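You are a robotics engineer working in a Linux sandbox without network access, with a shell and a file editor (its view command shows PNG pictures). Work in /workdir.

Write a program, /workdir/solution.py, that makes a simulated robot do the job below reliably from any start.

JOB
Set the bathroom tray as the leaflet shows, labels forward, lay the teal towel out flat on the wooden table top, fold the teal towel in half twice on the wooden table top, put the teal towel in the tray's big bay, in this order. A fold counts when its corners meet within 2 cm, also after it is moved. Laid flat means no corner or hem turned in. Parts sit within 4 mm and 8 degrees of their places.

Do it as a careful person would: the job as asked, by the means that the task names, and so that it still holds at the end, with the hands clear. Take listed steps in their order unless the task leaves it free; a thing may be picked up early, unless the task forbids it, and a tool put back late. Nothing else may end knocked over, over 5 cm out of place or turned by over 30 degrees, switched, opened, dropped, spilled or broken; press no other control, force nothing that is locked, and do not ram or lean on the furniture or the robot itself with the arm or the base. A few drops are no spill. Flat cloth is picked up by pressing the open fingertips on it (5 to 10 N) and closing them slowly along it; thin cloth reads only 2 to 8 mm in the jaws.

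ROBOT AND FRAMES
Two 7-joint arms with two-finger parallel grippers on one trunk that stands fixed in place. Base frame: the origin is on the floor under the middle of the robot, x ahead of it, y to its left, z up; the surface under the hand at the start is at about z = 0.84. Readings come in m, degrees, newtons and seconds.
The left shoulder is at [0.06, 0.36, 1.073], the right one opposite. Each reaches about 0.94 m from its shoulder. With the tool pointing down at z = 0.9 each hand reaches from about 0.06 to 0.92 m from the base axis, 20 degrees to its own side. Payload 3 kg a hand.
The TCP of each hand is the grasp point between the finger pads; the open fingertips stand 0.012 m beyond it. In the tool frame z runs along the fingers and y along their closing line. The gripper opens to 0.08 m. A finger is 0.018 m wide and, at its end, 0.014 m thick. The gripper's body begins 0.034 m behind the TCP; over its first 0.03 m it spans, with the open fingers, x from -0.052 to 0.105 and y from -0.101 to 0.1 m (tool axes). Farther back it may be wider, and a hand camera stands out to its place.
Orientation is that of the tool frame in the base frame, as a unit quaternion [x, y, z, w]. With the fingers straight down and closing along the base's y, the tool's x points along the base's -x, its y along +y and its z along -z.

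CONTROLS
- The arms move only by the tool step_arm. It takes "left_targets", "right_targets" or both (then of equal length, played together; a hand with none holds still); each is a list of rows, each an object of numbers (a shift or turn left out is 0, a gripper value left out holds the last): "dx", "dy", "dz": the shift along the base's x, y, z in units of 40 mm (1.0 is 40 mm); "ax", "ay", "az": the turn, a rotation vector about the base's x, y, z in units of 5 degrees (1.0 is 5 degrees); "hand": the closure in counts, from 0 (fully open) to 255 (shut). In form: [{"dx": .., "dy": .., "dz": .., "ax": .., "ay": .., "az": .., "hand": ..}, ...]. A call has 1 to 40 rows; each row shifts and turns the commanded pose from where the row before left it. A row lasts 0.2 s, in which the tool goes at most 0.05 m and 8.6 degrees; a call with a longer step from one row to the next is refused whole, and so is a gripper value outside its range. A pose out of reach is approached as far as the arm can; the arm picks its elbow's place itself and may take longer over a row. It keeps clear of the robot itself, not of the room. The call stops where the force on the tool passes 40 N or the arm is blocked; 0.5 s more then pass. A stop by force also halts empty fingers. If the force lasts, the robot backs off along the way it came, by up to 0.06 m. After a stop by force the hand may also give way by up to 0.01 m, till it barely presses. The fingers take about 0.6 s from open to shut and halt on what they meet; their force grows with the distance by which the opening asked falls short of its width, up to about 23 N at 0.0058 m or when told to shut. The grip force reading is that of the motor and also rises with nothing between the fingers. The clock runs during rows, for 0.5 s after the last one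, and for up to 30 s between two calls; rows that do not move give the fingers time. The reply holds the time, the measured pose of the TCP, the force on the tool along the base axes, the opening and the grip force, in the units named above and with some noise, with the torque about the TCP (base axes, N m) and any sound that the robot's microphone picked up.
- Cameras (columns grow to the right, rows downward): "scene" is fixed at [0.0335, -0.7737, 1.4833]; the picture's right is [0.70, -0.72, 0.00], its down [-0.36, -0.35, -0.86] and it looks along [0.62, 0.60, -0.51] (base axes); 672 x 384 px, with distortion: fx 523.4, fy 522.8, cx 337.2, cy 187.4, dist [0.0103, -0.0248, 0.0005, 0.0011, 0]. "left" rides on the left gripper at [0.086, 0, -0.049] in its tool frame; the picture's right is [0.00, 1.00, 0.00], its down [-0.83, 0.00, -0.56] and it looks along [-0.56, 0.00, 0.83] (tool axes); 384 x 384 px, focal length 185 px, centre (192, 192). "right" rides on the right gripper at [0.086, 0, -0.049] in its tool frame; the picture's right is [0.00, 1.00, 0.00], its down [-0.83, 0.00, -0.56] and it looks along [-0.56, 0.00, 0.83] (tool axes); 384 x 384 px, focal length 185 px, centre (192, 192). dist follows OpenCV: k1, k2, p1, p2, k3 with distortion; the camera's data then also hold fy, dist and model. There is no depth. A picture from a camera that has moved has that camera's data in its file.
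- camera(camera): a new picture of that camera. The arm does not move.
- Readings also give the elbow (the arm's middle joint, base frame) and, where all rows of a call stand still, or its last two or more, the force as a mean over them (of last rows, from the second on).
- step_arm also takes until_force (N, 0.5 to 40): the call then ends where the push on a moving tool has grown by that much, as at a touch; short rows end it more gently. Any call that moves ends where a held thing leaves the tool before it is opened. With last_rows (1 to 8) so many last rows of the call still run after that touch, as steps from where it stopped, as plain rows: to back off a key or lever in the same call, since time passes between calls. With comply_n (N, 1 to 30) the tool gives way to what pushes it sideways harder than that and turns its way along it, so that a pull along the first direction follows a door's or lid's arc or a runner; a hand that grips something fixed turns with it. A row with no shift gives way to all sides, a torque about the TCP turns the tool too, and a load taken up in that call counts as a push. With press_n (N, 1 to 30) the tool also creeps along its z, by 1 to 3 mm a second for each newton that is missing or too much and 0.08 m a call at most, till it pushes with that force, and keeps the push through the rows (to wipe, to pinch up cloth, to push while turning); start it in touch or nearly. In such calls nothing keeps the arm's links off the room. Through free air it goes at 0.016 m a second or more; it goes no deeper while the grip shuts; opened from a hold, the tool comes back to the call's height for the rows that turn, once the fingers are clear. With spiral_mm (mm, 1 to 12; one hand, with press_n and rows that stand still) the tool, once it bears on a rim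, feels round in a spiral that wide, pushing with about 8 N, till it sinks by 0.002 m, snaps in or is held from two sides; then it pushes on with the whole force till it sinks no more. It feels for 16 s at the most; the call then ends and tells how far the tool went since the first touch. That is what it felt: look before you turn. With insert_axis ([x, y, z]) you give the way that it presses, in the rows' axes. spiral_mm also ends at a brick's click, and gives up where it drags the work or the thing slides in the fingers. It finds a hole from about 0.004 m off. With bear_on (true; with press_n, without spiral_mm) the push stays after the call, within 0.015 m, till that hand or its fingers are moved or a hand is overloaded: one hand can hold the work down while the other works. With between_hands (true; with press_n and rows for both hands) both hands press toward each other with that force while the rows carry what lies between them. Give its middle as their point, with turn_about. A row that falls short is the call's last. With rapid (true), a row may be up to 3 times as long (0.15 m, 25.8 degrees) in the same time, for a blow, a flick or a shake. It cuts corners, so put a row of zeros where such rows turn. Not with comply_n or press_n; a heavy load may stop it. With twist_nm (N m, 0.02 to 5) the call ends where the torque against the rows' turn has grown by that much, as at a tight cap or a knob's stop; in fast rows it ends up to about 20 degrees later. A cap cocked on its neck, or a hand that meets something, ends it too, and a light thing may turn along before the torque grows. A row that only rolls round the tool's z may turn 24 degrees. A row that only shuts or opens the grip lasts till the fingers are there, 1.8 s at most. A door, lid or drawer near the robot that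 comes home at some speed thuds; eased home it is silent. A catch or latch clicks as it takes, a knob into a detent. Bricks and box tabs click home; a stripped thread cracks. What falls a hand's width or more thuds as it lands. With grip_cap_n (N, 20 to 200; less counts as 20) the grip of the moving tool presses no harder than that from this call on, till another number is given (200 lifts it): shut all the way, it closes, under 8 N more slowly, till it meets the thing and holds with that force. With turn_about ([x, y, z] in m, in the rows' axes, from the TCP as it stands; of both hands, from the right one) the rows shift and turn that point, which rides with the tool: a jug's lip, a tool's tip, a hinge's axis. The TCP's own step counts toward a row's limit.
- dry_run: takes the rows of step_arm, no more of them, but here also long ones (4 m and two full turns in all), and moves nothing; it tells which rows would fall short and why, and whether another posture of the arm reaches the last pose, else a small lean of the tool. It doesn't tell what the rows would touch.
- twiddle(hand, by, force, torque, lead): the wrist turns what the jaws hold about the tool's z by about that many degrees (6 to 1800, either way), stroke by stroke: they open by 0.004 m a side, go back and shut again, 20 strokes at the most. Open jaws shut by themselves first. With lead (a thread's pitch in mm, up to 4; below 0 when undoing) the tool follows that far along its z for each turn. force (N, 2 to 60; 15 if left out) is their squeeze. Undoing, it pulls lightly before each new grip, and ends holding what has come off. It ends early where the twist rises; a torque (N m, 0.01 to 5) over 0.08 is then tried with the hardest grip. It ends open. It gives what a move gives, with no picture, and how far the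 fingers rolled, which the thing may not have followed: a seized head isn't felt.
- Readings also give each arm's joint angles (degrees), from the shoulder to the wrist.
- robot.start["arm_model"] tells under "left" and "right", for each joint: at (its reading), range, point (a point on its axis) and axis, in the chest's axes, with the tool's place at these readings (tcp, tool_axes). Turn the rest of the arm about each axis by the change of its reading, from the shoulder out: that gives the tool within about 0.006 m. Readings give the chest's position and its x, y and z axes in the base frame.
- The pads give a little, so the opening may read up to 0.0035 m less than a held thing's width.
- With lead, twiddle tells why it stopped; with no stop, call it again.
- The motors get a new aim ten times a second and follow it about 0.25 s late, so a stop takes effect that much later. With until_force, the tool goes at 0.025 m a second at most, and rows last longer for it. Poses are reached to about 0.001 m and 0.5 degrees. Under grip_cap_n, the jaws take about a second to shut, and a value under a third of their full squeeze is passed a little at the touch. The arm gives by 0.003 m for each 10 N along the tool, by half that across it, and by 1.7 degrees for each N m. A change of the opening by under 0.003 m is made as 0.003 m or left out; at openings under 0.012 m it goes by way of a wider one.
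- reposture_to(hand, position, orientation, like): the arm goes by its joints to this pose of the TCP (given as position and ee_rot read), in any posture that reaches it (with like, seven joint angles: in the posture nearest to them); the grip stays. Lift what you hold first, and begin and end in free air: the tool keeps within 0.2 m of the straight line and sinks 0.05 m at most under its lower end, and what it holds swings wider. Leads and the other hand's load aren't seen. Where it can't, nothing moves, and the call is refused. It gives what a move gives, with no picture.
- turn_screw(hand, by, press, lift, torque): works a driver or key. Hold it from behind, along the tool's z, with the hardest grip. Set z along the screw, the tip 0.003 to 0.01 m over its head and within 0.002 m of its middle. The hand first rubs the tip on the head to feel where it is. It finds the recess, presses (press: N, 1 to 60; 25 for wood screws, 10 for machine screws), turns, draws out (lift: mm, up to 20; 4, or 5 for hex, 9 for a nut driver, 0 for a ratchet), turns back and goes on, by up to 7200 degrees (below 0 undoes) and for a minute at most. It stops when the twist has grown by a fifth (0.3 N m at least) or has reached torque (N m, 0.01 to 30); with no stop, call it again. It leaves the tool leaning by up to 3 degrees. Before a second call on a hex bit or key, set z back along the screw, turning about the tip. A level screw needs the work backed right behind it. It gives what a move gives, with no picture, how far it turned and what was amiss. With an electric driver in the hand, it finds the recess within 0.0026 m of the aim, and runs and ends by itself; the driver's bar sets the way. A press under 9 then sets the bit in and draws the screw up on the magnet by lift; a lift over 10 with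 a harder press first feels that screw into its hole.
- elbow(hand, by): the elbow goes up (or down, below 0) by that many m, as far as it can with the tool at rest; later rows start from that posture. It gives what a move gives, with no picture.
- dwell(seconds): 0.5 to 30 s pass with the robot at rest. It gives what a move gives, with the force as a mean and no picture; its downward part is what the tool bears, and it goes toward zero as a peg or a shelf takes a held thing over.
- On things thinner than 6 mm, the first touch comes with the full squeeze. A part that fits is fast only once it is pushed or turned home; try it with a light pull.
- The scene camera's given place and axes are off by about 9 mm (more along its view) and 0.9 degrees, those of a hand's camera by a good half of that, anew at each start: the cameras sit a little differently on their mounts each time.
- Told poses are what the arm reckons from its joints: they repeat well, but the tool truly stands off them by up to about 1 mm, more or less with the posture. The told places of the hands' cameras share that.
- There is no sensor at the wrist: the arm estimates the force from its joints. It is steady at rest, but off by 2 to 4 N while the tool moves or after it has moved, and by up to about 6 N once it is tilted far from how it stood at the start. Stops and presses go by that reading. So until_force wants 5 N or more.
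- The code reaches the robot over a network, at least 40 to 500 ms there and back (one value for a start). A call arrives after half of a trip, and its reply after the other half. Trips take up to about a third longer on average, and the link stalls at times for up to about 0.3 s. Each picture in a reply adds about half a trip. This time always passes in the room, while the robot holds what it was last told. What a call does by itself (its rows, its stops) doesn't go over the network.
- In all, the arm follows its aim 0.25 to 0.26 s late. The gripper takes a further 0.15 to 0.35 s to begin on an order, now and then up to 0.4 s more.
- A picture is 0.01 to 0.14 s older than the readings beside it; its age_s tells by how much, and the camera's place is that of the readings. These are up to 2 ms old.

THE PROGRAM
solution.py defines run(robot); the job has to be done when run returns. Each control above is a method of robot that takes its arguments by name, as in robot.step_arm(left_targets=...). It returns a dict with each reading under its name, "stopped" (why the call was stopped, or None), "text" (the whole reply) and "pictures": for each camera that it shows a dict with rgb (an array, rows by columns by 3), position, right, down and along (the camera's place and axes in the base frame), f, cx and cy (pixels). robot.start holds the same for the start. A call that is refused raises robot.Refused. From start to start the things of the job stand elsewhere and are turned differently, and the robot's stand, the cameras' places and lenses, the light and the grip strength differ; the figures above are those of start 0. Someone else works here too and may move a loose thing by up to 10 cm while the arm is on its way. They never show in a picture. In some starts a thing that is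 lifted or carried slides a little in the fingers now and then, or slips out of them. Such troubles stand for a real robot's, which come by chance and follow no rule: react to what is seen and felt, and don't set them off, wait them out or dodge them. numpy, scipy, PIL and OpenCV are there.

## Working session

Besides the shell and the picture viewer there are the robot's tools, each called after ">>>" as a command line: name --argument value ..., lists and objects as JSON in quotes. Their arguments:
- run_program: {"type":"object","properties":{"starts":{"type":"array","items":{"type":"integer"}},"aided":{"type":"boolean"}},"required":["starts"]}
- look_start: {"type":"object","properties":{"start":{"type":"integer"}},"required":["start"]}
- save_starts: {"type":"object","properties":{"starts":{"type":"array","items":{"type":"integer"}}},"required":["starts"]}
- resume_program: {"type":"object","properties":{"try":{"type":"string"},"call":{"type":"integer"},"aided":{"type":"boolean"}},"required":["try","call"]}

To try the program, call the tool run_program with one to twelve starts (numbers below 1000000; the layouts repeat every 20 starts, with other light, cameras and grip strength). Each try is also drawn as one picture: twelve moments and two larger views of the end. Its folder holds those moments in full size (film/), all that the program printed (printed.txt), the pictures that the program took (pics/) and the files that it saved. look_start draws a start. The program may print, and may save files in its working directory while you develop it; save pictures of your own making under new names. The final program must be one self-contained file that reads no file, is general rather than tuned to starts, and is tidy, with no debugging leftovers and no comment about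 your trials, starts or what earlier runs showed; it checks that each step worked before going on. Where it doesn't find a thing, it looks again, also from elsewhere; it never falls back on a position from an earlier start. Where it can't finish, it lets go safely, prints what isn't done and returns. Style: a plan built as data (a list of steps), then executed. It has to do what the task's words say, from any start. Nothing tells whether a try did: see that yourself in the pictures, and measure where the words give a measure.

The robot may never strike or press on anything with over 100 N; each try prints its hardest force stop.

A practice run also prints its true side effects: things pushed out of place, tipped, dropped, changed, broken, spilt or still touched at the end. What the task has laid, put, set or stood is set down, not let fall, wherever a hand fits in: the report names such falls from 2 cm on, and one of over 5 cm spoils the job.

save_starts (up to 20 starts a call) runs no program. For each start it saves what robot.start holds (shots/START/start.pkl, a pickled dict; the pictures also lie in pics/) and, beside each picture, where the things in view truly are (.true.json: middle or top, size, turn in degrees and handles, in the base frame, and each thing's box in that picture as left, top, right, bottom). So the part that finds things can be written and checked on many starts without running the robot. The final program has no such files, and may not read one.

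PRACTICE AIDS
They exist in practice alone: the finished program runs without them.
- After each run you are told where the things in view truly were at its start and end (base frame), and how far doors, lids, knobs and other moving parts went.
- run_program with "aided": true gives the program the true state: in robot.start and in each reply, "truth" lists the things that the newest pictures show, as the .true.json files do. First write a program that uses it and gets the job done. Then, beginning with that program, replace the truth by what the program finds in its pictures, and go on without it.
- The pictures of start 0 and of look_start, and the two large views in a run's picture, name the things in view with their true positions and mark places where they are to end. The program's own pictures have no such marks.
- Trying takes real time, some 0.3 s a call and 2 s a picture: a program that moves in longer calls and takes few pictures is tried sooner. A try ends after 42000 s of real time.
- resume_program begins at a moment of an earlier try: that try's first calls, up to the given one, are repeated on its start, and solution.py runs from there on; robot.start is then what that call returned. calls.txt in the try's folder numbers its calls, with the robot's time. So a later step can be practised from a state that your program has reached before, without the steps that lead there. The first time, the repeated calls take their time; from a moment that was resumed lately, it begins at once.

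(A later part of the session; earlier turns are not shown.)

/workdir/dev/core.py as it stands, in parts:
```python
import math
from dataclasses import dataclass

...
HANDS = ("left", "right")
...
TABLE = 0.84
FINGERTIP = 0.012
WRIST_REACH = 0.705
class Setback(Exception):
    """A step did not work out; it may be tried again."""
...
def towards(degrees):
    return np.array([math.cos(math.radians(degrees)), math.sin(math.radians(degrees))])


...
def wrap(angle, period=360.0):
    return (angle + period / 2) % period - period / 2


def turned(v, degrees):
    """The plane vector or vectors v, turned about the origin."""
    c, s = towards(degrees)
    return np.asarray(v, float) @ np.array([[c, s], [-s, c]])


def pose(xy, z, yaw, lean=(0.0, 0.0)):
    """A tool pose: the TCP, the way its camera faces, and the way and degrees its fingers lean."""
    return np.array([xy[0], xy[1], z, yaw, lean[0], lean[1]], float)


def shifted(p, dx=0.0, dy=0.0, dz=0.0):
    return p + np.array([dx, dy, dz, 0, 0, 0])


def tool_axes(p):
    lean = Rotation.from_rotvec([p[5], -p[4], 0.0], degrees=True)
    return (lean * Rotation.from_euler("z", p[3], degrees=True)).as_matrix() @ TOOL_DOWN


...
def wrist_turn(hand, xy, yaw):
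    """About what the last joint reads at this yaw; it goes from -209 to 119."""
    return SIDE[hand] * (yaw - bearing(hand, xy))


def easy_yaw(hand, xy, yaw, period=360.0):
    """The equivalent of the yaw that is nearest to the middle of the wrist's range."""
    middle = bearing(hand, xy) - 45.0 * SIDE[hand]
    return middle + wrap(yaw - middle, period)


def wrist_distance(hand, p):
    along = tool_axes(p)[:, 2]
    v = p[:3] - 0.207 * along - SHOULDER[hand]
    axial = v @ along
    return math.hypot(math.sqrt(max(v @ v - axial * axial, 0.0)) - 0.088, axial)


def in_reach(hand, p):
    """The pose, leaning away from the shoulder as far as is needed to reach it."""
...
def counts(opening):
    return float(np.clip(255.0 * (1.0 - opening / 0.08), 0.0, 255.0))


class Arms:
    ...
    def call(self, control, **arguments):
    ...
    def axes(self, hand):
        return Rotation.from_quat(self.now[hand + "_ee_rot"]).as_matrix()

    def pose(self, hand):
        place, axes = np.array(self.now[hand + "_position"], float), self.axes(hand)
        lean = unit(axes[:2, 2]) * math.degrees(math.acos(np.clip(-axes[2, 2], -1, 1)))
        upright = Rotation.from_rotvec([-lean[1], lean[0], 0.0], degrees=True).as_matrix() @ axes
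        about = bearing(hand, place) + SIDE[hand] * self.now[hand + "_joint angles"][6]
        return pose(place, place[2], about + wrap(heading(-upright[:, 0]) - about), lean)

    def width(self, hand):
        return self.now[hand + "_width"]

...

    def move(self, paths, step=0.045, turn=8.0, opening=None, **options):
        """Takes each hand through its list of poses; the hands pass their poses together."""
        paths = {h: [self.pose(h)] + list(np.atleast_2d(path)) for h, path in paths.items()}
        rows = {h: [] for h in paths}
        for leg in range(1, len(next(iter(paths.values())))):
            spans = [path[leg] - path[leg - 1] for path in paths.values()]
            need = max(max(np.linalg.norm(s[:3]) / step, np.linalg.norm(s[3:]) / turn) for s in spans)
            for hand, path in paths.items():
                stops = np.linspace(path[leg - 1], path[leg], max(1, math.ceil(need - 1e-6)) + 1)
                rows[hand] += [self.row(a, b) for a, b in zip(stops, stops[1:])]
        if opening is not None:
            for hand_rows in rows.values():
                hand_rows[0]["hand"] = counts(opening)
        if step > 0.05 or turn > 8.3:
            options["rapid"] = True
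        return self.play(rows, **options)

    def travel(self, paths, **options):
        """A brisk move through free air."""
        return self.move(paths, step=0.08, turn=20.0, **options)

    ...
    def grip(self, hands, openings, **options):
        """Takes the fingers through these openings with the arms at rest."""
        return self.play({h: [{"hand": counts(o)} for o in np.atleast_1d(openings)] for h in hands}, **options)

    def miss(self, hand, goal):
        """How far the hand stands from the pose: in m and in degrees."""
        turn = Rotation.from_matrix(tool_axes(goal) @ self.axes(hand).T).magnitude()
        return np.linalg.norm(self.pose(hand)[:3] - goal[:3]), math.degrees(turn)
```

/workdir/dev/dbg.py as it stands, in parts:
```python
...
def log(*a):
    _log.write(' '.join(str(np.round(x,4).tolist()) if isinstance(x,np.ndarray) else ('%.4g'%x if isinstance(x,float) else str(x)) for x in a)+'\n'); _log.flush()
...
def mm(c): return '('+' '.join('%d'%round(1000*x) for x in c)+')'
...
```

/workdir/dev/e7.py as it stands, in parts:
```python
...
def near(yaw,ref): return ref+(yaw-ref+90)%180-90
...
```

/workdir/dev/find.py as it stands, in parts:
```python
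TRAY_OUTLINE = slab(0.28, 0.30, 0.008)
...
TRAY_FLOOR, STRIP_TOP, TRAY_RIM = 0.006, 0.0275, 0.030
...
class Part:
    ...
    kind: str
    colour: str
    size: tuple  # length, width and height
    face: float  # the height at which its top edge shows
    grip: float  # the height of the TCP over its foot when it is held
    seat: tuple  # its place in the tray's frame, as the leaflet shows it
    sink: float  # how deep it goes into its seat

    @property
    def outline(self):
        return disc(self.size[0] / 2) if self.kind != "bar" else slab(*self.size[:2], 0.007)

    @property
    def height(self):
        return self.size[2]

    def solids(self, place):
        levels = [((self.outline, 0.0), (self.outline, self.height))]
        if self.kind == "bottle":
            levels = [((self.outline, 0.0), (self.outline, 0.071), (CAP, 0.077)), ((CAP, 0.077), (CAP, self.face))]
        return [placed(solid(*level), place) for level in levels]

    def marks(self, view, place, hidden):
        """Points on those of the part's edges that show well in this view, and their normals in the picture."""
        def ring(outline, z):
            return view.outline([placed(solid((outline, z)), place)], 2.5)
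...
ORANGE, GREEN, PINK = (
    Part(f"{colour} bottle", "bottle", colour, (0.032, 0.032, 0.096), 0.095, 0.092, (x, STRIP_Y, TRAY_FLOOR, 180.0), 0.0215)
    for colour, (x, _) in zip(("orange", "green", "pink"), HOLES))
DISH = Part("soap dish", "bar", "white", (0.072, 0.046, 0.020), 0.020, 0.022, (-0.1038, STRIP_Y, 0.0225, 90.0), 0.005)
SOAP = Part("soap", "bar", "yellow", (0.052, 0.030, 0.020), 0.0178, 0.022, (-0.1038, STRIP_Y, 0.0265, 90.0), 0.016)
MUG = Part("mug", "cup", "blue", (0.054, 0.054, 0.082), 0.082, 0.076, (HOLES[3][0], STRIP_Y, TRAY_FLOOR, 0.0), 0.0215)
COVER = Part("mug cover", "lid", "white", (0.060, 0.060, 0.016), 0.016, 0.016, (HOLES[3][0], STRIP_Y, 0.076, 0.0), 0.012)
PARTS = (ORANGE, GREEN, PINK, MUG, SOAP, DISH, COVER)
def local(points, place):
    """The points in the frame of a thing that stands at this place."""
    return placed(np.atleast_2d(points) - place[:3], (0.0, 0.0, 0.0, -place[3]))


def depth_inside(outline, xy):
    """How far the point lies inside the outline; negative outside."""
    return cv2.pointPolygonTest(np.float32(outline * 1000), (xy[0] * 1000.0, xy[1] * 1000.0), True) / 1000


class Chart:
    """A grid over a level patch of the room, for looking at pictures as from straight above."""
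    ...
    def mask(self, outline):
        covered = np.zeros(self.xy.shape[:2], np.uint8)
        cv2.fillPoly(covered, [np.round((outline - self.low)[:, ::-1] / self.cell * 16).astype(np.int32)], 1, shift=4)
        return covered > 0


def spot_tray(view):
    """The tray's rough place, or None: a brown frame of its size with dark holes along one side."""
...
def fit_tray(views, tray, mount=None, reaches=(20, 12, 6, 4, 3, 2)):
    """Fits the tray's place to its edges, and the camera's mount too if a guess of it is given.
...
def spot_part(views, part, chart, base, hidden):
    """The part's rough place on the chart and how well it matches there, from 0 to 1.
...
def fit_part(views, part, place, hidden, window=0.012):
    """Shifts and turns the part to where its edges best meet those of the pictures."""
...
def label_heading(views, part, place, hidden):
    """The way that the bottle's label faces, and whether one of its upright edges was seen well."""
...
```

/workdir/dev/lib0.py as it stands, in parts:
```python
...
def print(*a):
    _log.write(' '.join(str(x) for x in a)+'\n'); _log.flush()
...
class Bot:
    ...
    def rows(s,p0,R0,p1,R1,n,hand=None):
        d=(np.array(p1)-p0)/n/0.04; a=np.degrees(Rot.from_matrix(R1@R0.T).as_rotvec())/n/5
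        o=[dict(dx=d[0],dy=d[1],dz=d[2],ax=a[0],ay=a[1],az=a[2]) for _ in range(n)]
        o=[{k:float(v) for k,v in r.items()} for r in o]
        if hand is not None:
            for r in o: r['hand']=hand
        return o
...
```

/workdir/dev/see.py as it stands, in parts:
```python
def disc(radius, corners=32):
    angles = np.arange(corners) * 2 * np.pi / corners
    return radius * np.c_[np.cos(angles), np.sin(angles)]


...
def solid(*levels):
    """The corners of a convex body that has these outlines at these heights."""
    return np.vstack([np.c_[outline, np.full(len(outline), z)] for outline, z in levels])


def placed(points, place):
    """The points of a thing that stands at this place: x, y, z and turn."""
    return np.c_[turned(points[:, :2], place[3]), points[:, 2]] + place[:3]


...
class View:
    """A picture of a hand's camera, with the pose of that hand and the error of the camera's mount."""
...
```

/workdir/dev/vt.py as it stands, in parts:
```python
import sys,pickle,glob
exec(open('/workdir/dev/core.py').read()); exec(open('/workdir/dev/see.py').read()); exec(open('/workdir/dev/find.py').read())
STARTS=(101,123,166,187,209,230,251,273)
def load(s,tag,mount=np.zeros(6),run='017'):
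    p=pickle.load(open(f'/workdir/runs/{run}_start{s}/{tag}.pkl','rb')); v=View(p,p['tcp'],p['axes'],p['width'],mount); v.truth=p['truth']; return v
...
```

```bash
cd /workdir && cat > dev/room.py <<'E'


def shell(x, y, up, spacing):
    """Points on the faces of a box, in the tool frame; up counts from the TCP toward the wrist."""
    ticks = [np.linspace(a, b, math.ceil((b - a) / spacing) + 1) for a, b in (x, y, up)]
    grid = np.stack(np.meshgrid(*ticks, indexing="ij"), -1)
    face = np.ones(grid.shape[:3], bool)
    face[1:-1, 1:-1, 1:-1] = False
    return grid[face] * [1, 1, -1]


HAND_BODY = np.vstack([
    shell((-0.022, 0.022), (-0.103, 0.103), (0.034, 0.18), 0.016),
    shell((-0.053, -0.03), (-0.02, 0.02), (0.04, 0.08), 0.014),
    shell((0.03, 0.11), (-0.018, 0.018), (0.045, 0.09), 0.016),
    solid(*((disc(0.046, 16), -up) for up in np.arange(0.10, 0.21, 0.02)))])


def hand_points(opening):
    finger = np.vstack([shell((-0.009, 0.009), (0.0, 0.014), (-FINGERTIP, 0.008), 0.007),
                        shell((-0.011, 0.011), (0.006, 0.026), (0.018, 0.034), 0.011)]) + [0.0, opening / 2, 0.0]
    return np.vstack([HAND_BODY, finger, finger * [1, -1, 1]])


def block(place, size, rounding=0.0):
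    """An upright prism with rounded corners that stands at this place."""
    return np.array([place[0], place[1], place[2] + size[2] / 2, *towards(place[3]), *np.divide(size, 2), rounding])


def clearance(points, blocks):
    """The least distance of the points from the blocks, up to 0.02 m."""
    least, low, high = 0.02, points.min(0), points.max(0)
    for x, y, z, cos, sin, half_x, half_y, half_z, rounding in blocks:
        span = np.array([abs(cos) * half_x + abs(sin) * half_y, abs(sin) * half_x + abs(cos) * half_y, half_z]) + least
        if np.any(low > (x, y, z) + span) or np.any(high < (x, y, z) - span):
            continue
        dx, dy, dz = (points - (x, y, z)).T
        over_x = np.maximum(np.abs(cos * dx + sin * dy) - half_x + rounding, 0.0)
        over_y = np.maximum(np.abs(cos * dy - sin * dx) - half_y + rounding, 0.0)
        beside = np.maximum(np.hypot(over_x, over_y) - rounding, 0.0)
        least = min(least, np.hypot(beside, np.maximum(np.abs(dz) - half_z, 0.0)).min())
    return least


def pose_clearance(p, points, blocks):
    return clearance(p[:3] + points @ tool_axes(p).T, blocks)


def reachable(hand, p):
    return wrist_distance(hand, p) <= WRIST_REACH + 0.003 and -202.0 <= wrist_turn(hand, p, p[3]) <= 112.0


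def path_is_free(hand, path, points, blocks, margin):
    """Whether the way is within reach and keeps the margin, or as much of it as its ends do."""
    margin = min(margin, *(max(pose_clearance(p, points, blocks) - 0.001, 0.001) for p in (path[0], path[-1])))
    for a, b in zip(path, path[1:]):
        stops = math.ceil(np.linalg.norm((b - a)[:3]) / 0.015 + np.linalg.norm((b - a)[3:]) / 9.0)
        for p in np.linspace(a, b, stops + 1)[1:]:
            if wrist_distance(hand, p) > WRIST_REACH + 0.008 or pose_clearance(p, points, blocks) < margin:
                return False
    return True


def route(hand, start, goal, points, blocks, detours=(), margin=0.009):
    """The poses of the lowest free way from start to goal, or None."""
    for level in np.arange(min(start[2], goal[2]), 1.14, 0.02):
        first, last = (shifted(p, dz=max(level - p[2], 0.0)) for p in (start, goal))
        for detour in (None, *detours):
            middle = [] if detour is None else [pose(detour, level, *(lambda m: (m[3], m[4:]))((first + last) / 2))]
            path = [start, first, *middle, last, goal]
            if path_is_free(hand, path, points, blocks, margin):
                return [b for a, b in zip(path, path[1:]) if np.any(a != b)] or [goal]
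    return None


# Place and size in the tray's frame: its walls and its strip.
TRAY_BLOCKS = (((-0.136, 0.0, 0.0), (0.008, 0.30, TRAY_RIM)), ((0.136, 0.0, 0.0), (0.008, 0.30, TRAY_RIM)),
               ((0.0, -0.146, 0.0), (0.28, 0.008, TRAY_RIM)), ((0.0, 0.101, 0.0), (0.28, 0.098, TRAY_RIM)))
# What the hands keep out of beside the tray: the scale's pan, its body, the tub and the laundry in it.
KEEP_OUT = (((0.265, 0.269, 0.185), (0.32, 0.32, 0.033), 0.025), ((0.261, 0.27, 0.0), (0.24, 0.21, 0.16), 0.01),
            ((-0.046, 0.301, 0.0), (0.27, 0.22, 0.098), 0.01), ((-0.04, 0.31, 0.0), (0.2, 0.16, 0.14), 0.05))
E
cat > dev/tray.py <<'E'


REST = {"left": pose((0.34, 0.50), 1.18, -10.0), "right": pose((0.34, -0.50), 1.18, 10.0)}
LOOK_DOWN = (-34.0, 0.0)
# From where each camera looks at the tray: the TCP's place in the tray's frame, its height and its yaw.
TRAY_VIEWS = {"left": (((-0.04, 0.0), 1.08, 0.0), ((0.0, 0.03), 1.10, -100.0), ((0.03, -0.06), 1.10, -185.0)),
              "right": (((-0.03, -0.05), 1.09, 10.0), ((0.02, -0.06), 1.10, 130.0), ((-0.05, 0.05), 1.04, 80.0))}
CARRY_LEVEL = TABLE + 0.044


class Eyes:
    """Takes pictures with the hands' cameras and keeps what is known of the errors of their mounts."""

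    def __init__(self, arms):
        self.arms = arms
        self.mounts = {}

    def look(self, hand):
        picture = self.arms.call("camera", camera=hand)["pictures"][hand]
        return View(picture, self.arms.now[hand + "_position"], self.arms.axes(hand), self.arms.width(hand),
                    self.mounts.get(hand, np.zeros(6)))


@dataclass
class Transfer:
    """How a hand takes a part at one place and sets it down at another."""
    hand: str
    part: Part
    goal: np.ndarray
    take: np.ndarray
    put: np.ndarray
    cost: float

    @property
    def opening(self):
        return self.part.opening

    def backed(self, p, distance=0.075):
        return shifted(p, *(-tool_axes(p)[:, 2] * distance))


class TraySetter:
    """Finds the tray and the parts, and sets each part into its seat."""

    def __init__(self, arms, eyes):
        self.arms, self.eyes = arms, eyes
        self.tray = self.first_tray = None
        self.places = {}
        self.label_seen = set()
        self.busy = None

    # What is where

    def on_tray(self, place):
        return np.r_[placed(np.array([place[:3]], float), self.tray)[0], place[3] + self.tray[3]]

    def seat(self, part):
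        return self.on_tray(part.seat)

    def near_hole(self, turn=180.0):
        return self.on_tray((*PINK.seat[:3], turn))

    def floor_under(self, part, xy):
        if np.linalg.norm(xy[:2] - self.seat(part)[:2]) < 0.012:
            return self.seat(part)[2]
        return TABLE + TRAY_FLOOR * (depth_inside(TRAY_OUTLINE, local(np.r_[xy[:2], 0.0], self.tray)[0]) > 0.0)

    def is_seated(self, part):
        error = self.places[part] - self.seat(part)
        turn = {"bottle": wrap(error[3]), "bar": wrap(error[3], 180.0)}.get(part.kind, 0.0)
        return np.linalg.norm(error[:3]) < 0.003 and abs(turn) <= 4.5

    def blocks(self, without=(), tray=True):
        blocks = [block((*placed(np.array([at]), self.first_tray)[0], self.first_tray[3]), size, rounding)
                  for at, size, rounding in KEEP_OUT] if self.tray is not None else []
        blocks += [block(self.on_tray((*at, 0.0)), size) for at, size in TRAY_BLOCKS if tray and self.tray is not None]
        for part, place in self.places.items():
            if part not in without:
                blocks.append(block(place, part.size, 0.005 if part.kind == "bar" else part.size[0] / 2))
        return blocks

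    def hidden(self, views, part, place=None):
        """For each view, the pixels of the other parts that may hide this one or be taken for it."""
        def matters(view, other, there):
            if place is None or other.colour == part.colour:
                return True
            nearer = np.linalg.norm((there - view.origin[[0, 1, 2, 2]])[:2]) < np.linalg.norm(place[:2] - view.origin[:2])
            return there[2] > place[2] + 0.002 or nearer and there[2] + other.height > place[2] + 0.4 * part.height + 0.015

        return [view.mask(*(corners for other, there in self.places.items() if other is not part and matters(view, other, there)
                            for corners in other.solids(there))) for view in views]

    def locate(self, views, part, near=None, span=0.13):
        """Looks for the part in these views, all over or near a place; tells whether it was found."""
        if near is None:
            chart, base = Chart(self.tray[:2] + (-0.19, -0.42), self.tray[:2] + (0.26, 0.15), 0.002), TABLE + 0.003
        else:
            chart, base = Chart(near[:2] - span, near[:2] + span, 0.002), near[2]
        place, match = spot_part(views, part, chart, base, self.hidden(views, part, near))
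        if match < 0.42:
            return False
        place[2] = self.floor_under(part, place)
        hidden = self.hidden(views, part, place)
        place = fit_part(views, part, place, hidden)
        if part.kind == "bottle":
            place[3], seen = label_heading(views, part, place, hidden)
            if not seen and near is not None and np.linalg.norm(place[:2] - near[:2]) < 0.01:
                place[3] = near[3]
            elif seen and len(views) == 1:
                self.label_seen.add(part)
        self.places[part] = place
        return True

    def follow_tray(self, view):
        """Brings the tray's place up to date from one picture."""
        tray, _, met = fit_tray([view], self.tray, reaches=(5, 3, 2))
        if met < 0.5:
            raise Setback("the tray is not where it was")
        self.tray = tray

    # Moving about

    def use(self, hand):
        """Gets the other hand out of the way."""
        if self.busy not in (None, hand):
            self.go(self.busy, REST[self.busy], 0.08)
        self.busy = hand

    def go(self, hand, goal, opening):
        way = route(hand, self.arms.pose(hand), goal, hand_points(max(opening, self.arms.width(hand))), self.blocks())
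        if way is None:
            raise Setback(f"the {hand} hand has no free way")
        self.arms.travel({hand: way}, opening=opening, rest=1)
        self.arms.check(hand, goal)

    def view_tray(self, hand):
        """Pictures of the tray from several sides; they give its place and the error of this camera's mount."""
        self.use(hand)
        views = []
        if hand == "left":
            for xy in ((0.50, 0.06), (0.50, -0.15), (0.50, 0.27)):
                self.go(hand, pose(xy if self.tray is None else self.tray[:2] - (0.0, 0.05), 1.17, 0.0, LOOK_DOWN), 0.08)
                views = [self.eyes.look(hand)]
                tray = spot_tray(views[0])
                if tray is not None:
                    break
            else:
                raise Setback("the tray was not found")
            self.tray = tray
            self.first_tray = tray if self.first_tray is None else self.first_tray
        for xy, z, yaw in TRAY_VIEWS[hand]:
            at = self.on_tray((*xy, 0.0, yaw))
            self.go(hand, in_reach(hand, pose(at, z, at[3])), 0.08)
            views.append(self.eyes.look(hand))
        tray, mount, met = fit_tray(views, self.tray, self.eyes.mounts.get(hand, np.zeros(6)))
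        if met < 0.6:
            raise Setback("the tray's holes were not made out")
        self.tray, self.eyes.mounts[hand] = tray, mount
        if np.linalg.norm(tray[:2] - self.first_tray[:2]) < 0.02:
            self.first_tray = tray
        return views

    def survey(self):
        """Finds the tray and all the parts."""
        views, known = self.view_tray("left"), self.places
        self.places = {}
        for part in PARTS:
            if not (part in known and self.locate(views, part, known[part], 0.006) or self.locate(views, part)):
                raise Setback(f"the {part.name} was not found")

    # Planning

    def load_points(self, part, place, p):
        """Points on the part, in the frame of the tool that holds it at this pose."""
        body = solid(*((part.outline[::2], z) for z in np.linspace(0.0, min(part.height, 0.075), 4)))
        return (placed(body, place) - p[:3]) @ tool_axes(p)

    def grips(self, hand, part, place, pitch, offsets, blocks):
        """The poses that hold the part at this place, by their yaw against its turn, with their costs."""
        points, found = hand_points(part.opening), {}
        for offset in offsets:
            yaw = easy_yaw(hand, place, place[3] + offset)
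            p = pose(place, place[2] + part.grip, yaw, pitch * towards(yaw))
            way = [shifted(p, *(-tool_axes(p)[:, 2] * k)) for k in (0.0, 0.025, 0.05, 0.075)] + [shifted(p, dz=0.035)]
            if all(reachable(hand, q) for q in way):
                room = min(pose_clearance(q, points, blocks) for q in way)
                if room >= 0.003:
                    found[offset] = p, 1e5 * max(0.014 - room, 0.0) ** 2 + abs(wrist_turn(hand, p, yaw) + 45.0) / 400
        return found

    def plan(self, part, goal, hands, without=(), any_turn=False):
        """The best transfer of the part to the goal, or None."""
        place, options = self.places[part], []
        offsets = (0, 180) if part.kind == "bar" else range(0, 360, 15)
        under = [other for other, there in self.places.items() if np.linalg.norm(there[:2] - goal[:2]) < 0.01]
        on_strip = local(goal[:3], self.tray)[0, 1] > 0.06
        for rank, hand in enumerate(hands):
            for pitch in (0, 20, 30, 40) if part.kind == "bottle" else (0,):
                puts = self.grips(hand, part, goal, pitch, offsets, self.blocks((part, *without, *under), not on_strip))
                wanted = offsets if any_turn or part.kind != "bottle" else puts
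                takes = self.grips(hand, part, place, pitch, wanted if puts else (), self.blocks((part, *without)))
                for (offset, (take, first)), (other, (put, second)) in itertools.product(takes.items(), puts.items()):
                    cost = first + second + 5.0 * rank + pitch / 20 + abs(put[3] - take[3]) / 300
                    if part.kind == "bottle":
                        cost += abs(abs(wrap(offset - 180)) - 45) / 60 + abs(wrap(other - offset)) / 10
                    if any_turn or part.kind != "bottle" or other == offset:
                        options.append(Transfer(hand, part, np.r_[goal[:3], place[3] + put[3] - take[3]], take, put, cost))
        return min(options, key=lambda option: option.cost, default=None)

    def free_spots(self, part):
        """Places in the bay where the part can stand for a while, the roomiest first."""
        others = [(there, max(other.size[:2]) / 2) for other, there in self.places.items() if other is not part]
        spots = [self.on_tray((x, y, TRAY_FLOOR, 180.0)) for x in np.linspace(-0.085, 0.085, 5) for y in (-0.095, -0.05, -0.005)]
        rooms = [min(np.linalg.norm(there[:2] - spot[:2]) - radius for there, radius in others) for spot in spots]
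        return [spots[k] for k in np.argsort(rooms)[::-1] if rooms[k] > max(part.size[:2]) / 2 + 0.015]

    def next_transfer(self, part):
        """What to move next so that the part gets into its seat: the part itself, or what is in its way."""
        hands = ("left",) if part.kind == "bottle" else ("right", "left")
        transfer = self.plan(part, self.seat(part), hands)
        in_near_hole = np.linalg.norm(self.places[part][:2] - self.near_hole()[:2]) < 0.01
        if part.kind == "bottle" and not in_near_hole and (transfer is None or transfer.cost > 4.0):
            transfer = self.plan(part, self.near_hole(), hands, any_turn=True) or transfer
        if transfer is None and in_near_hole:
            transfer = self.plan(part, self.near_hole(), hands, any_turn=True)
        if transfer is not None and transfer.cost < 9.0:
            return transfer
        goal = self.near_hole() if part.kind == "bottle" else self.seat(part)
        loose = [other for other in PARTS if other is not part and not self.is_seated(other)]
        for other in loose + [part]:
            freed = other is part or self.plan(part, goal, hands, [other], True)
            if other is not part and (freed is None or freed.cost > 9.0) or other is part and transfer is not None:
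                continue
            for spot in self.free_spots(other):
                aside = self.plan(other, spot, sorted(HANDS, key=lambda hand: hand != self.busy), any_turn=True)
                if aside is not None:
                    there, self.places[other] = self.places[other], aside.goal
                    freed = self.plan(part, goal, hands, any_turn=True)
                    self.places[other] = there
                    if freed is not None and freed.cost < 9.0:
                        return aside
        if transfer is None:
            raise Setback(f"no grip on the {part.name} was found")
        return transfer

    # Doing

    def approach(self, wanted):
        """Brings a hand over what is to be moved next and makes sure of its place from there."""
        transfer = self.next_transfer(wanted)
        for _ in range(5):
            hand, part = transfer.hand, transfer.part
            if hand not in self.eyes.mounts:
                self.view_tray(hand)
            self.use(hand)
            self.go(hand, transfer.backed(transfer.take), transfer.opening)
            if not self.locate([self.eyes.look(hand)], part, self.places[part]):
                raise Setback(f"the {part.name} is gone from its place")
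            before, transfer = transfer, self.next_transfer(wanted)
            change = transfer.take - before.take
            if (transfer.hand, transfer.part) == (hand, part) and np.linalg.norm(change[:3]) < 0.012 and abs(change[3]) < 35:
                return transfer
        return transfer

    def take(self, transfer):
        hand, part = transfer.hand, transfer.part
        self.arms.move({hand: [transfer.backed(transfer.take, 0.045), transfer.backed(transfer.take, 0.028)]}, step=0.03)
        if self.arms.move({hand: transfer.take}, step=0.005, until_force=8)["stopped"]:
            raise Setback(f"the fingers met something at the {part.name}")
        self.arms.grip([hand], [(transfer.opening + 2 * part.held) / 3, 0.0])
        if abs(self.arms.width(hand) - part.held) > 0.005:
            raise Setback(f"the {part.name} is not in the fingers")
        self.label_seen.discard(part)

    def carry(self, transfer):
        """Takes the part to just over its goal and returns the pose at which it will stand there."""
        hand, part = transfer.hand, transfer.part
        held_at, place = self.arms.pose(hand), self.places.pop(part)
        ahead = (place[:2] - held_at[:2]) @ towards(held_at[3])
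        place = np.r_[held_at[:2] + ahead * towards(held_at[3]), place[2:]]
        points = np.vstack([hand_points(part.held), self.load_points(part, place, held_at)])
        put = shifted(transfer.put, *(-ahead * towards(transfer.put[3])), held_at[2] - transfer.take[2])
        start = shifted(held_at, dz=max(CARRY_LEVEL - place[2], 0.022))
        over = shifted(put, dz=max(CARRY_LEVEL - transfer.goal[2], part.sink + 0.016))
        detours = [self.on_tray((x, y, 0.0, 0.0)) for y in (0.07, -0.04, -0.12) for x in (-0.09, -0.04, 0.02, 0.09)]
        way = route(hand, start, over, points, self.blocks(), detours)
        if way is None:
            self.arms.grip([hand], transfer.opening)
            raise Setback(f"the {part.name} has no free way")
        self.arms.move({hand: [start, *way, shifted(put, dz=part.sink + 0.008)]}, step=0.03, rest=1)
        self.arms.check(hand, shifted(put, dz=part.sink + 0.008))
        tray, view = self.tray, self.eyes.look(hand)
        self.inhand(transfer, view)
        if part.kind in ("bottle", "cup") and local(transfer.goal[:3], tray)[0, 1] > 0.06:
            self.follow_tray(view)
            transfer.goal = self.on_tray((*local(transfer.goal[:3], tray)[0], transfer.goal[3] - tray[3]))
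            put = shifted(put, *(transfer.goal[:2] - transfer.put[:2]))
        return put

    def set_down(self, transfer, put):
        hand, part = transfer.hand, transfer.part
        lowest = shifted(put, dz=0.006 if part is SOAP and transfer.goal[2] > TABLE + 0.01 else -0.002)
        for nudge in [(0.0, 0.0)] + [radius * towards(put[3] + a) for radius in (0.0014, 0.003) for a in (0, 180, 90, 270)]:
            self.arms.move({hand: shifted(put, *nudge, part.sink + 0.004)}, step=0.01)
            self.arms.move({hand: shifted(lowest, *nudge)}, step=0.002, until_force=6)
            self.landed(transfer, put, nudge)
            if self.arms.pose(hand)[2] - max(put[2], lowest[2]) < 0.55 * part.sink:
                break
        else:
            raise Setback(f"the {part.name} does not go into its place")
        self.arms.grip([hand], [part.held + 0.004, transfer.opening])
        self.places[part] = transfer.goal
        self.arms.move({hand: transfer.backed(self.arms.pose(hand))}, step=0.03, rest=1)

    def inspect(self, hand, part):
        """Makes sure of where the part stands after it was set down."""
        place = self.places[part]
        if part.kind == "bottle":
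            self.go(hand, pose(place[:2] - turned((0.02, 0.055), self.tray[3]), 1.01, self.tray[3] + 65.0), part.opening)
        if not self.locate([self.eyes.look(hand)], part, place, 0.02):
            raise Setback(f"the {part.name} is not where it was set down")

    def set(self, part):
        """Sets the part into its seat."""
        for _ in range(6):
            if self.is_seated(part):
                return
            transfer = self.approach(part)
            self.take(transfer)
            self.set_down(transfer, self.carry(transfer))
            self.inspect(transfer.hand, transfer.part)
        if not self.is_seated(part):
            raise Setback(f"the {part.name} does not sit as it should")
E
python3 - <<'E'
s=open('dev/core.py').read()
s=s.replace("import math\n","import itertools\nimport math\n",1)
s=s.replace("def move(self, paths, step=0.045, turn=8.0, opening=None, **options):","def move(self, paths, step=0.045, turn=8.0, opening=None, rest=0, **options):")
s=s.replace('''        if opening is not None:
            for hand_rows in rows.values():
                hand_rows[0]["hand"] = counts(opening)
''','''        for hand_rows in rows.values():
            hand_rows += [{} for _ in range(rest)]
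            if opening is not None:
                hand_rows[0]["hand"] = counts(opening)
''')
s+='''
    def check(self, hand, goal):
        distance, angle = self.miss(hand, goal)
        if distance > 0.008 or angle > 4.0:
            raise Setback(f"the {hand} hand fell short of its goal")
'''
open('dev/core.py','w').write(s)
s=open('dev/find.py').read()
s=s.replace('''    def solids(self, place):''','''    @property
    def held(self):
        """Its width between the fingers."""
        return 0.022 if self.kind == "bottle" else self.size[1]

    @property
    def opening(self):
        return min(self.held + 0.018, 0.078)

    def solids(self, place):''')
open('dev/find.py','w').write(s)
E
cat > dev/dbgt.py <<'E'
NM=dict(zip(PARTS,['shampoo refill','shower gel refill','body lotion refill','tooth mug','lemon soap','china soap dish','mug cover']))
_look=Eyes.look
def _dlook(s,hand):
    a=s.arms; p=a.call('camera',camera=hand)['pictures'][hand]; NP[0]+=1
    pickle.dump(dict(p,hand=hand,tcp=np.array(a.now[hand+'_position']),axes=a.axes(hand),width=a.width(hand),truth=dict(TR),mount=s.mounts.get(hand,np.zeros(6)),caller=traceback.extract_stack()[-2].name),open('p%03d.pkl'%NP[0],'wb'))
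    return View(p,a.now[hand+'_position'],a.axes(hand),a.width(hand),s.mounts.get(hand,np.zeros(6)))
Eyes.look=_dlook
def tplace(part):
    t=TR.get(NM[part])
    if t is None: return np.full(4,np.nan)
    return np.r_[t['centre'][:2],t['centre'][2]-part.height/2,t['yaw']-90*(part.kind=='bottle')]
def terr(part,p):
    e=p-tplace(part)
    if np.isnan(e[0]): return ''
    return mm(e[:3])+(' %.0f'%wrap(e[3],360 if part.kind=='bottle' else 180) if part.kind in('bottle','bar') else '')+(' TILT%s'%TR[NM[part]]['tilt'] if TR[NM[part]].get('tilt') else '')
def wrapm(cls,name,after=None,before=None):
    f=getattr(cls,name)
    def g(s,*a,**k):
        if before: before(s,*a,**k)
        r=f(s,*a,**k)
        if after: after(s,r,*a,**k)
        return r
    setattr(cls,name,g)
wrapm(TraySetter,'locate',lambda s,r,views,part,*a: log(' p%d loc'%NP[0],part.name,terr(part,s.places[part]) if r else 'NOT FOUND'))
wrapm(TraySetter,'view_tray',lambda s,r,h: log('tray',h,s.tray,s.eyes.mounts[h]))
wrapm(TraySetter,'approach',lambda s,t,w: log('t%.0f'%s.arms.now['time'],'TRANSFER',t.hand,t.part.name,'cost %.1f'%t.cost,'yaw %.0f->%.0f lean %.0f'%(t.take[3],t.put[3],np.linalg.norm(t.take[4:])),'to',mm(local(t.goal[:3],s.tray)[0])))
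wrapm(TraySetter,'take',lambda s,r,t: log('  took w',s.arms.width(t.hand),np.round((s.arms.pose(t.hand)-t.take)*[1e3,1e3,1e3,1,1,1],1)))
wrapm(TraySetter,'follow_tray',lambda s,r,v: log('  follow',np.round((s.tray-s._t)*[1e3,1e3,1e3,1],1)),lambda s,v: setattr(s,'_t',s.tray))
E
cat > dev/e13.py <<'E'
def _inh(s,t,v): log('  p%d inhand'%NP[0],terr(t.part,np.r_[v.tcp-[0,0,t.part.grip],t.goal[3]]))
TraySetter.inhand=_inh
def _landed(s,t,put,n): log('  landed',np.round(np.array(n)*1e3,1),np.round((s.arms.pose(t.hand)-put)*[1e3,1e3,1e3,1,1,1],1),np.array(s.arms.now[t.hand+'_ft_force']),bool(s.arms.now['stopped']))
TraySetter.landed=_landed
@guarded
def run(a):
    T=TraySetter(a,Eyes(a)); a.travel({'right':REST['right']}); T.busy='left'
    T.survey()
    for part in (ORANGE,GREEN,PINK,DISH,SOAP,MUG,COVER): T.set(part)
    T.survey(); log('END t%.0f/%.0f'%(a.now['time'],time.time()-_t0),*[terr(p,T.seat(p)) for p in PARTS])
E
cat > dev/mk.sh <<'E'
#!/bin/bash
cd /workdir; cat dev/core.py dev/see.py dev/find.py dev/room.py dev/tray.py ${X:-} dev/dbg.py dev/dbgt.py "$@" > solution.py; python3 -m py_compile solution.py && wc -l solution.py
E
chmod +x dev/mk.sh; dev/mk.sh dev/e13.py
cat > /tmp/t16.py <<'E'
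import os,sys,json,time; os.makedirs('/tmp/m_start0',exist_ok=True); os.chdir('/tmp/m_start0')
exec(open('/workdir/solution.py').read())
for L in range(20):
    for c in ['scene','right','left']:
        for t in json.load(open(f'/workdir/shots/{L}/pics/000_{c}.true.json'))['things']: TR[t['name']]=t
    T=TraySetter(None,None); T.tray=T.first_tray=np.r_[TR['wooden bathroom tray']['centre'][:2],TABLE,0]; T.places={p:tplace(p) for p in PARTS}; T.busy='left'; o='%d '%L; t0=time.time()
    try:
      for part in (ORANGE,GREEN,PINK,DISH,SOAP,MUG,COVER):
        for i in range(5):
            if T.is_seated(part): break
            t=T.next_transfer(part); T.busy=t.hand; p=t.part; place=T.places.pop(p)
            pts=np.vstack([hand_points(p.held),T.load_points(p,place,t.take)])
            start=shifted(t.take,dz=max(CARRY_LEVEL-place[2],0.022)); over=shifted(t.put,dz=max(CARRY_LEVEL-t.goal[2],p.sink+0.016))
            det=[T.on_tray((x,y,0.0,0.0)) for y in (0.07,-0.04,-0.12) for x in (-0.09,-0.04,0.02,0.09)]
            w=route(t.hand,start,over,pts,T.blocks(),det); T.places[p]=t.goal
            o+='| %s%s %.0f>%.0f/%.0f c%.1f h%s '%(t.hand[0],p.name[:2]+p.name[-1],t.take[3],t.put[3],np.linalg.norm(t.take[4:]),t.cost,'NONE' if w is None else '%.0f'%((max(q[2] for q in w)-p.grip-TABLE)*1e3))
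    except Setback as e: o+=str(e)
    print(o,'%.1fs'%(time.time()-t0))
E
python3 /tmp/t16.py
```

```text
1072 solution.py
0 | lore 75>45/0 c0.7 h104 | lore 45>45/0 c0.5 h44 | lore 45>45/0 c0.5 h44 | lore 45>45/0 c0.5 h44 | lore 45>45/0 c0.5 h44 | lgre -50>-15/0 c0.8 hNONE | lgre -15>-15/30 c12.6 hNONE | lpie 5>-15/0 c0.9 hNONE no grip on the soap dish was found 8.9s
1 | lore -194>45/0 c1.3 h104 | lore 45>45/0 c0.5 h44 | lore 45>45/0 c0.5 h44 | lore 45>45/0 c0.5 h44 | lore 45>45/0 c0.5 h44 | lgre -214>45/0 c1.5 hNONE | lore -30>-30/0 c10.0 hNONE | lgre 45>45/30 c2.0 h44 | lpie -152>-15/0 c1.2 h44 no grip on the soap dish was found 6.6s
2 | lore 60>30/0 c1.0 h104 | lore 45>45/0 c0.6 h44 | lore 45>45/0 c0.6 h44 | lore 45>45/0 c0.6 h44 | lore 45>45/0 c0.6 h44 | lgre -50>-15/0 c0.8 hNONE | lore 60>60/0 c10.5 hNONE | lgre -15>-15/30 c2.3 h44 | lpie 50>30/0 c2.4 h104 no grip on the soap dish was found 8.0s
3 | lore -223>45/0 c1.5 h104 | lore 45>45/0 c0.6 h44 | lore 45>45/0 c0.6 h44 | lore 45>45/0 c0.6 h44 | lore 45>45/0 c0.6 h44 | lgre -204>-15/30 c4.0 hNONE | lpie 5>-15/0 c0.9 hNONE no grip on the soap dish was found 5.9s
4 | lore 60>30/0 c1.0 h104 | lore 45>45/0 c0.6 h44 | lore 45>45/0 c0.6 h44 | lore 45>45/0 c0.6 h44 | lore 45>45/0 c0.6 h44 | lgre -53>-15/30 c2.7 hNONE | lpie 5>-15/0 c0.9 hNONE no grip on the soap dish was found 4.4s
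5 no grip on the orange bottle was found 3.8s
6 | lore 60>30/0 c1.0 h104 | lore 45>45/0 c0.6 h44 | lore 45>45/0 c0.6 h44 | lore 45>45/0 c0.6 h44 | lore 45>45/0 c0.6 h44 | lgre -72>-15/0 c0.8 hNONE | lore -30>-30/0 c10.1 hNONE | lgre -15>-15/30 c2.3 h44 | lpie -231>15/0 c1.9 h44 | rsoh -10>90/0 c2.1 h104 no grip on the soap was found 6.1s
7 | lore 60>30/0 c1.0 h104 | lore 45>45/0 c0.6 h44 | lore 45>45/0 c0.6 h44 | lore 45>45/0 c0.6 h44 | lore 45>45/0 c0.6 h44 | lgre -159>45/0 c1.2 hNONE | lore -30>-30/0 c10.0 hNONE | lgre -15>-15/30 c2.3 h44 | lpie -79>-15/0 c0.9 h44 no grip on the soap dish was found 5.8s
8 | lore 60>30/0 c1.0 h104 | lore 45>45/0 c0.6 h44 | lore 45>45/0 c0.6 h44 | lore 45>45/0 c0.6 h44 | lore 45>45/0 c0.6 h44 | lgre -203>45/0 c1.4 hNONE | lgre -15>-15/30 c12.6 hNONE | lpie 5>-15/0 c0.9 hNONE no grip on the soap dish was found 7.3s
9 | lore -206>45/0 c1.4 h104 | lore 45>45/0 c0.6 h44 | lore 45>45/0 c0.6 h44 | lore 45>45/0 c0.6 h44 | lore 45>45/0 c0.6 h44 | lgre -38>15/30 c2.8 h44 | lpie -94>-15/0 c0.9 hNONE no grip on the soap dish was found 3.8s
10 | lore -174>45/0 c1.2 h44 | lore 45>45/0 c0.5 h44 | lore 45>45/0 c0.5 h44 | lore 45>45/0 c0.5 h44 | lore 45>45/0 c0.5 h44 | lgre 62>-15/30 c3.0 h44 | lpie -167>-15/0 c1.3 hNONE no grip on the soap dish was found 4.3s
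11 | lore 60>30/0 c1.0 h104 | lore 45>45/0 c0.6 h44 | lore 45>45/0 c0.6 h44 | lore 45>45/0 c0.6 h44 | lore 45>45/0 c0.6 h44 | lgre -135>0/30 c3.1 h124 | lpie 6>-15/0 c0.9 hNONE no grip on the soap dish was found 4.6s
12 | lore 60>30/0 c1.0 h104 | lore 45>45/0 c0.6 h44 | lore 45>45/0 c0.6 h44 | lore 45>45/0 c0.6 h44 | lore 45>45/0 c0.6 h44 | lgre -69>45/0 c0.7 hNONE | lore -30>-30/0 c10.0 hNONE | lgre -15>-15/30 c2.3 h44 | lpie -141>-15/0 c1.2 h104 no grip on the soap dish was found 6.1s
13 | lore -3>45/0 c0.7 h44 | lore 45>45/0 c0.6 h44 | lore 45>45/0 c0.6 h44 | lore 45>45/0 c0.6 h44 | lore 45>45/0 c0.6 h44 | lgre -50>-15/0 c0.8 hNONE | lore 45>45/0 c10.2 hNONE | lgre -15>-15/30 c2.3 h44 | lpie 5>-15/0 c0.9 h44 no grip on the soap dish was found 5.5s
14 | lore -76>45/0 c0.7 h44 | lore 45>45/0 c0.5 h44 | lore 45>45/0 c0.5 h44 | lore 45>45/0 c0.5 h44 | lore 45>45/0 c0.5 h44 | lgre 24>45/0 c0.6 hNONE | lore -30>-30/0 c10.0 hNONE | lgre -15>-15/30 c2.2 h44 | lpie 5>-15/0 c0.9 h44 no grip on the soap dish was found 5.5s
15 | lore 60>30/0 c1.0 h104 | lore 45>45/0 c0.6 h44 | lore 45>45/0 c0.6 h44 | lore 45>45/0 c0.6 h44 | lore 45>45/0 c0.6 h44 | lgre -14>-15/30 c2.6 h44 | lpie 5>-15/0 c0.9 hNONE no grip on the soap dish was found 3.6s
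16 | lore 60>30/0 c1.0 h104 | lore 45>45/0 c0.6 h44 | lore 45>45/0 c0.6 h44 | lore 45>45/0 c0.6 h44 | lore 45>45/0 c0.6 h44 | lgre -137>45/0 c1.1 hNONE | lore -30>-30/0 c10.0 hNONE | lgre 45>45/30 c2.1 h44 | lpie 5>-15/0 c0.9 h44 no grip on the soap dish was found 5.7s
17 | lore 33>45/0 c0.6 h104 | lore 45>45/0 c0.5 h44 | lore 45>45/0 c0.5 h44 | lore 45>45/0 c0.5 h44 | lore 45>45/0 c0.5 h44 | lgre 66>0/30 c3.0 h44 | lpie 5>-15/0 c0.9 hNONE no grip on the soap dish was found 3.7s
18 | lore 23>45/0 c0.6 h44 | lore 45>45/0 c0.5 h44 | lore 45>45/0 c0.5 h44 | lore 45>45/0 c0.5 h44 | lore 45>45/0 c0.5 h44 | lgre -218>45/0 c1.5 hNONE | lgre -15>-15/30 c12.6 hNONE | lpie 5>-15/0 c0.9 hNONE no grip on the soap dish was found 7.4s
19 | lore 75>45/0 c0.7 h104 | lore 45>45/0 c0.5 h44 | lore 45>45/0 c0.5 h44 | lore 45>45/0 c0.5 h44 | lore 45>45/0 c0.5 h44 | lgre -149>0/30 c3.1 h124 | lpie 5>-15/0 c0.9 hNONE no grip on the soap dish was found 4.1s
```

```bash
cd /workdir && cat > /tmp/t17.py <<'E'
import os,sys,json,time; os.chdir('/tmp/m_start0')
exec(open('/workdir/solution.py').read())
T=TraySetter(None,None); T.tray=T.first_tray=np.r_[.555,.11,TABLE,0]
np.set_printoptions(precision=0,suppress=True,linewidth=200)
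for part,g in ((ORANGE,.092),(ORANGE,.066),(GREEN,.092),(PINK,.092)):
  print(part.name,g,'yaw',list(range(-45,106,15)))
  for pitch in ((0,15,25,35,45) if part is not PINK else (0,)):
    r=[]
    for yaw in range(-45,106,15):
        s=T.seat(part); p=pose(s,s[2]+g,yaw,pitch*towards(yaw)); way=[shifted(p,*(-tool_axes(p)[:,2]*k)) for k in (0,.025,.05,.075)]+[shifted(p,dz=.035)]
        r.append(min(pose_clearance(q,hand_points(part.opening),T.blocks()) for q in way)*1e3)
    print(pitch,np.array(r))
T.places={p:T.seat(p) for p in PARTS[:3]}
for part in (DISH,SOAP,MUG,COVER):
    s=T.seat(part); print(part.name,np.array([pose_clearance(pose(s,s[2]+part.grip,y),hand_points(part.opening),T.blocks(tray=False))*1e3 for y in range(-90,181,15)]),reachable('right',pose(s,s[2]+part.grip,90)))
E
python3 /tmp/t17.py
```

```text
orange bottle 0.092 yaw [-45, -30, -15, 0, 15, 30, 45, 60, 75, 90, 105]
0 [0. 0. 0. 0. 0. 0. 0. 0. 0. 0. 0.]
15 [0. 0. 0. 0. 0. 0. 0. 0. 0. 0. 0.]
25 [0. 0. 0. 0. 0. 0. 0. 0. 0. 0. 0.]
35 [0. 0. 0. 0. 0. 0. 0. 0. 0. 0. 0.]
45 [0. 0. 0. 0. 0. 1. 5. 7. 5. 1. 0.]
orange bottle 0.066 yaw [-45, -30, -15, 0, 15, 30, 45, 60, 75, 90, 105]
0 [0. 0. 0. 0. 0. 0. 0. 0. 0. 0. 0.]
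15 [0. 0. 0. 0. 0. 0. 0. 0. 0. 0. 0.]
25 [0. 0. 0. 0. 0. 0. 0. 0. 0. 0. 0.]
35 [0. 0. 0. 0. 0. 4. 4. 5. 4. 4. 0.]
45 [ 0.  0.  0.  0.  0.  0. 13. 14. 13.  4.  0.]
green bottle 0.092 yaw [-45, -30, -15, 0, 15, 30, 45, 60, 75, 90, 105]
0 [0. 0. 0. 0. 0. 0. 0. 0. 0. 0. 0.]
15 [0. 0. 2. 1. 3. 6. 3. 1. 7. 2. 0.]
25 [ 0.  0. 11. 10. 13. 16. 13. 10. 11. 11.  0.]
35 [ 0.  0. 15. 15. 15. 20. 20. 19. 18. 17.  0.]
45 [ 0.  0.  8.  8.  9. 20. 20. 20. 20. 20.  3.]
pink bottle 0.092 yaw [-45, -30, -15, 0, 15, 30, 45, 60, 75, 90, 105]
0 [ 0.  8. 20. 20. 20. 20. 20. 20. 14.  0.  0.]
soap dish [ 0.  0.  0.  2.  0.  0.  0.  0.  0.  4. 20.  9. 12.  9. 20.  4.  0.  0.  0.] True
soap [ 0.  0.  0.  2.  0.  0.  0.  0.  0.  4. 20.  9. 12.  9. 20.  4.  0.  0.  0.] True
mug [ 0.  0.  1. 11. 17. 18. 18. 18. 17. 11.  1.  0.  0.  0.  1. 11. 17. 18. 18.] True
mug cover [ 0.  0.  2. 13. 20. 20. 20. 20. 20. 13.  2.  0.  0.  0.  2. 13. 20. 20. 20.] True
```

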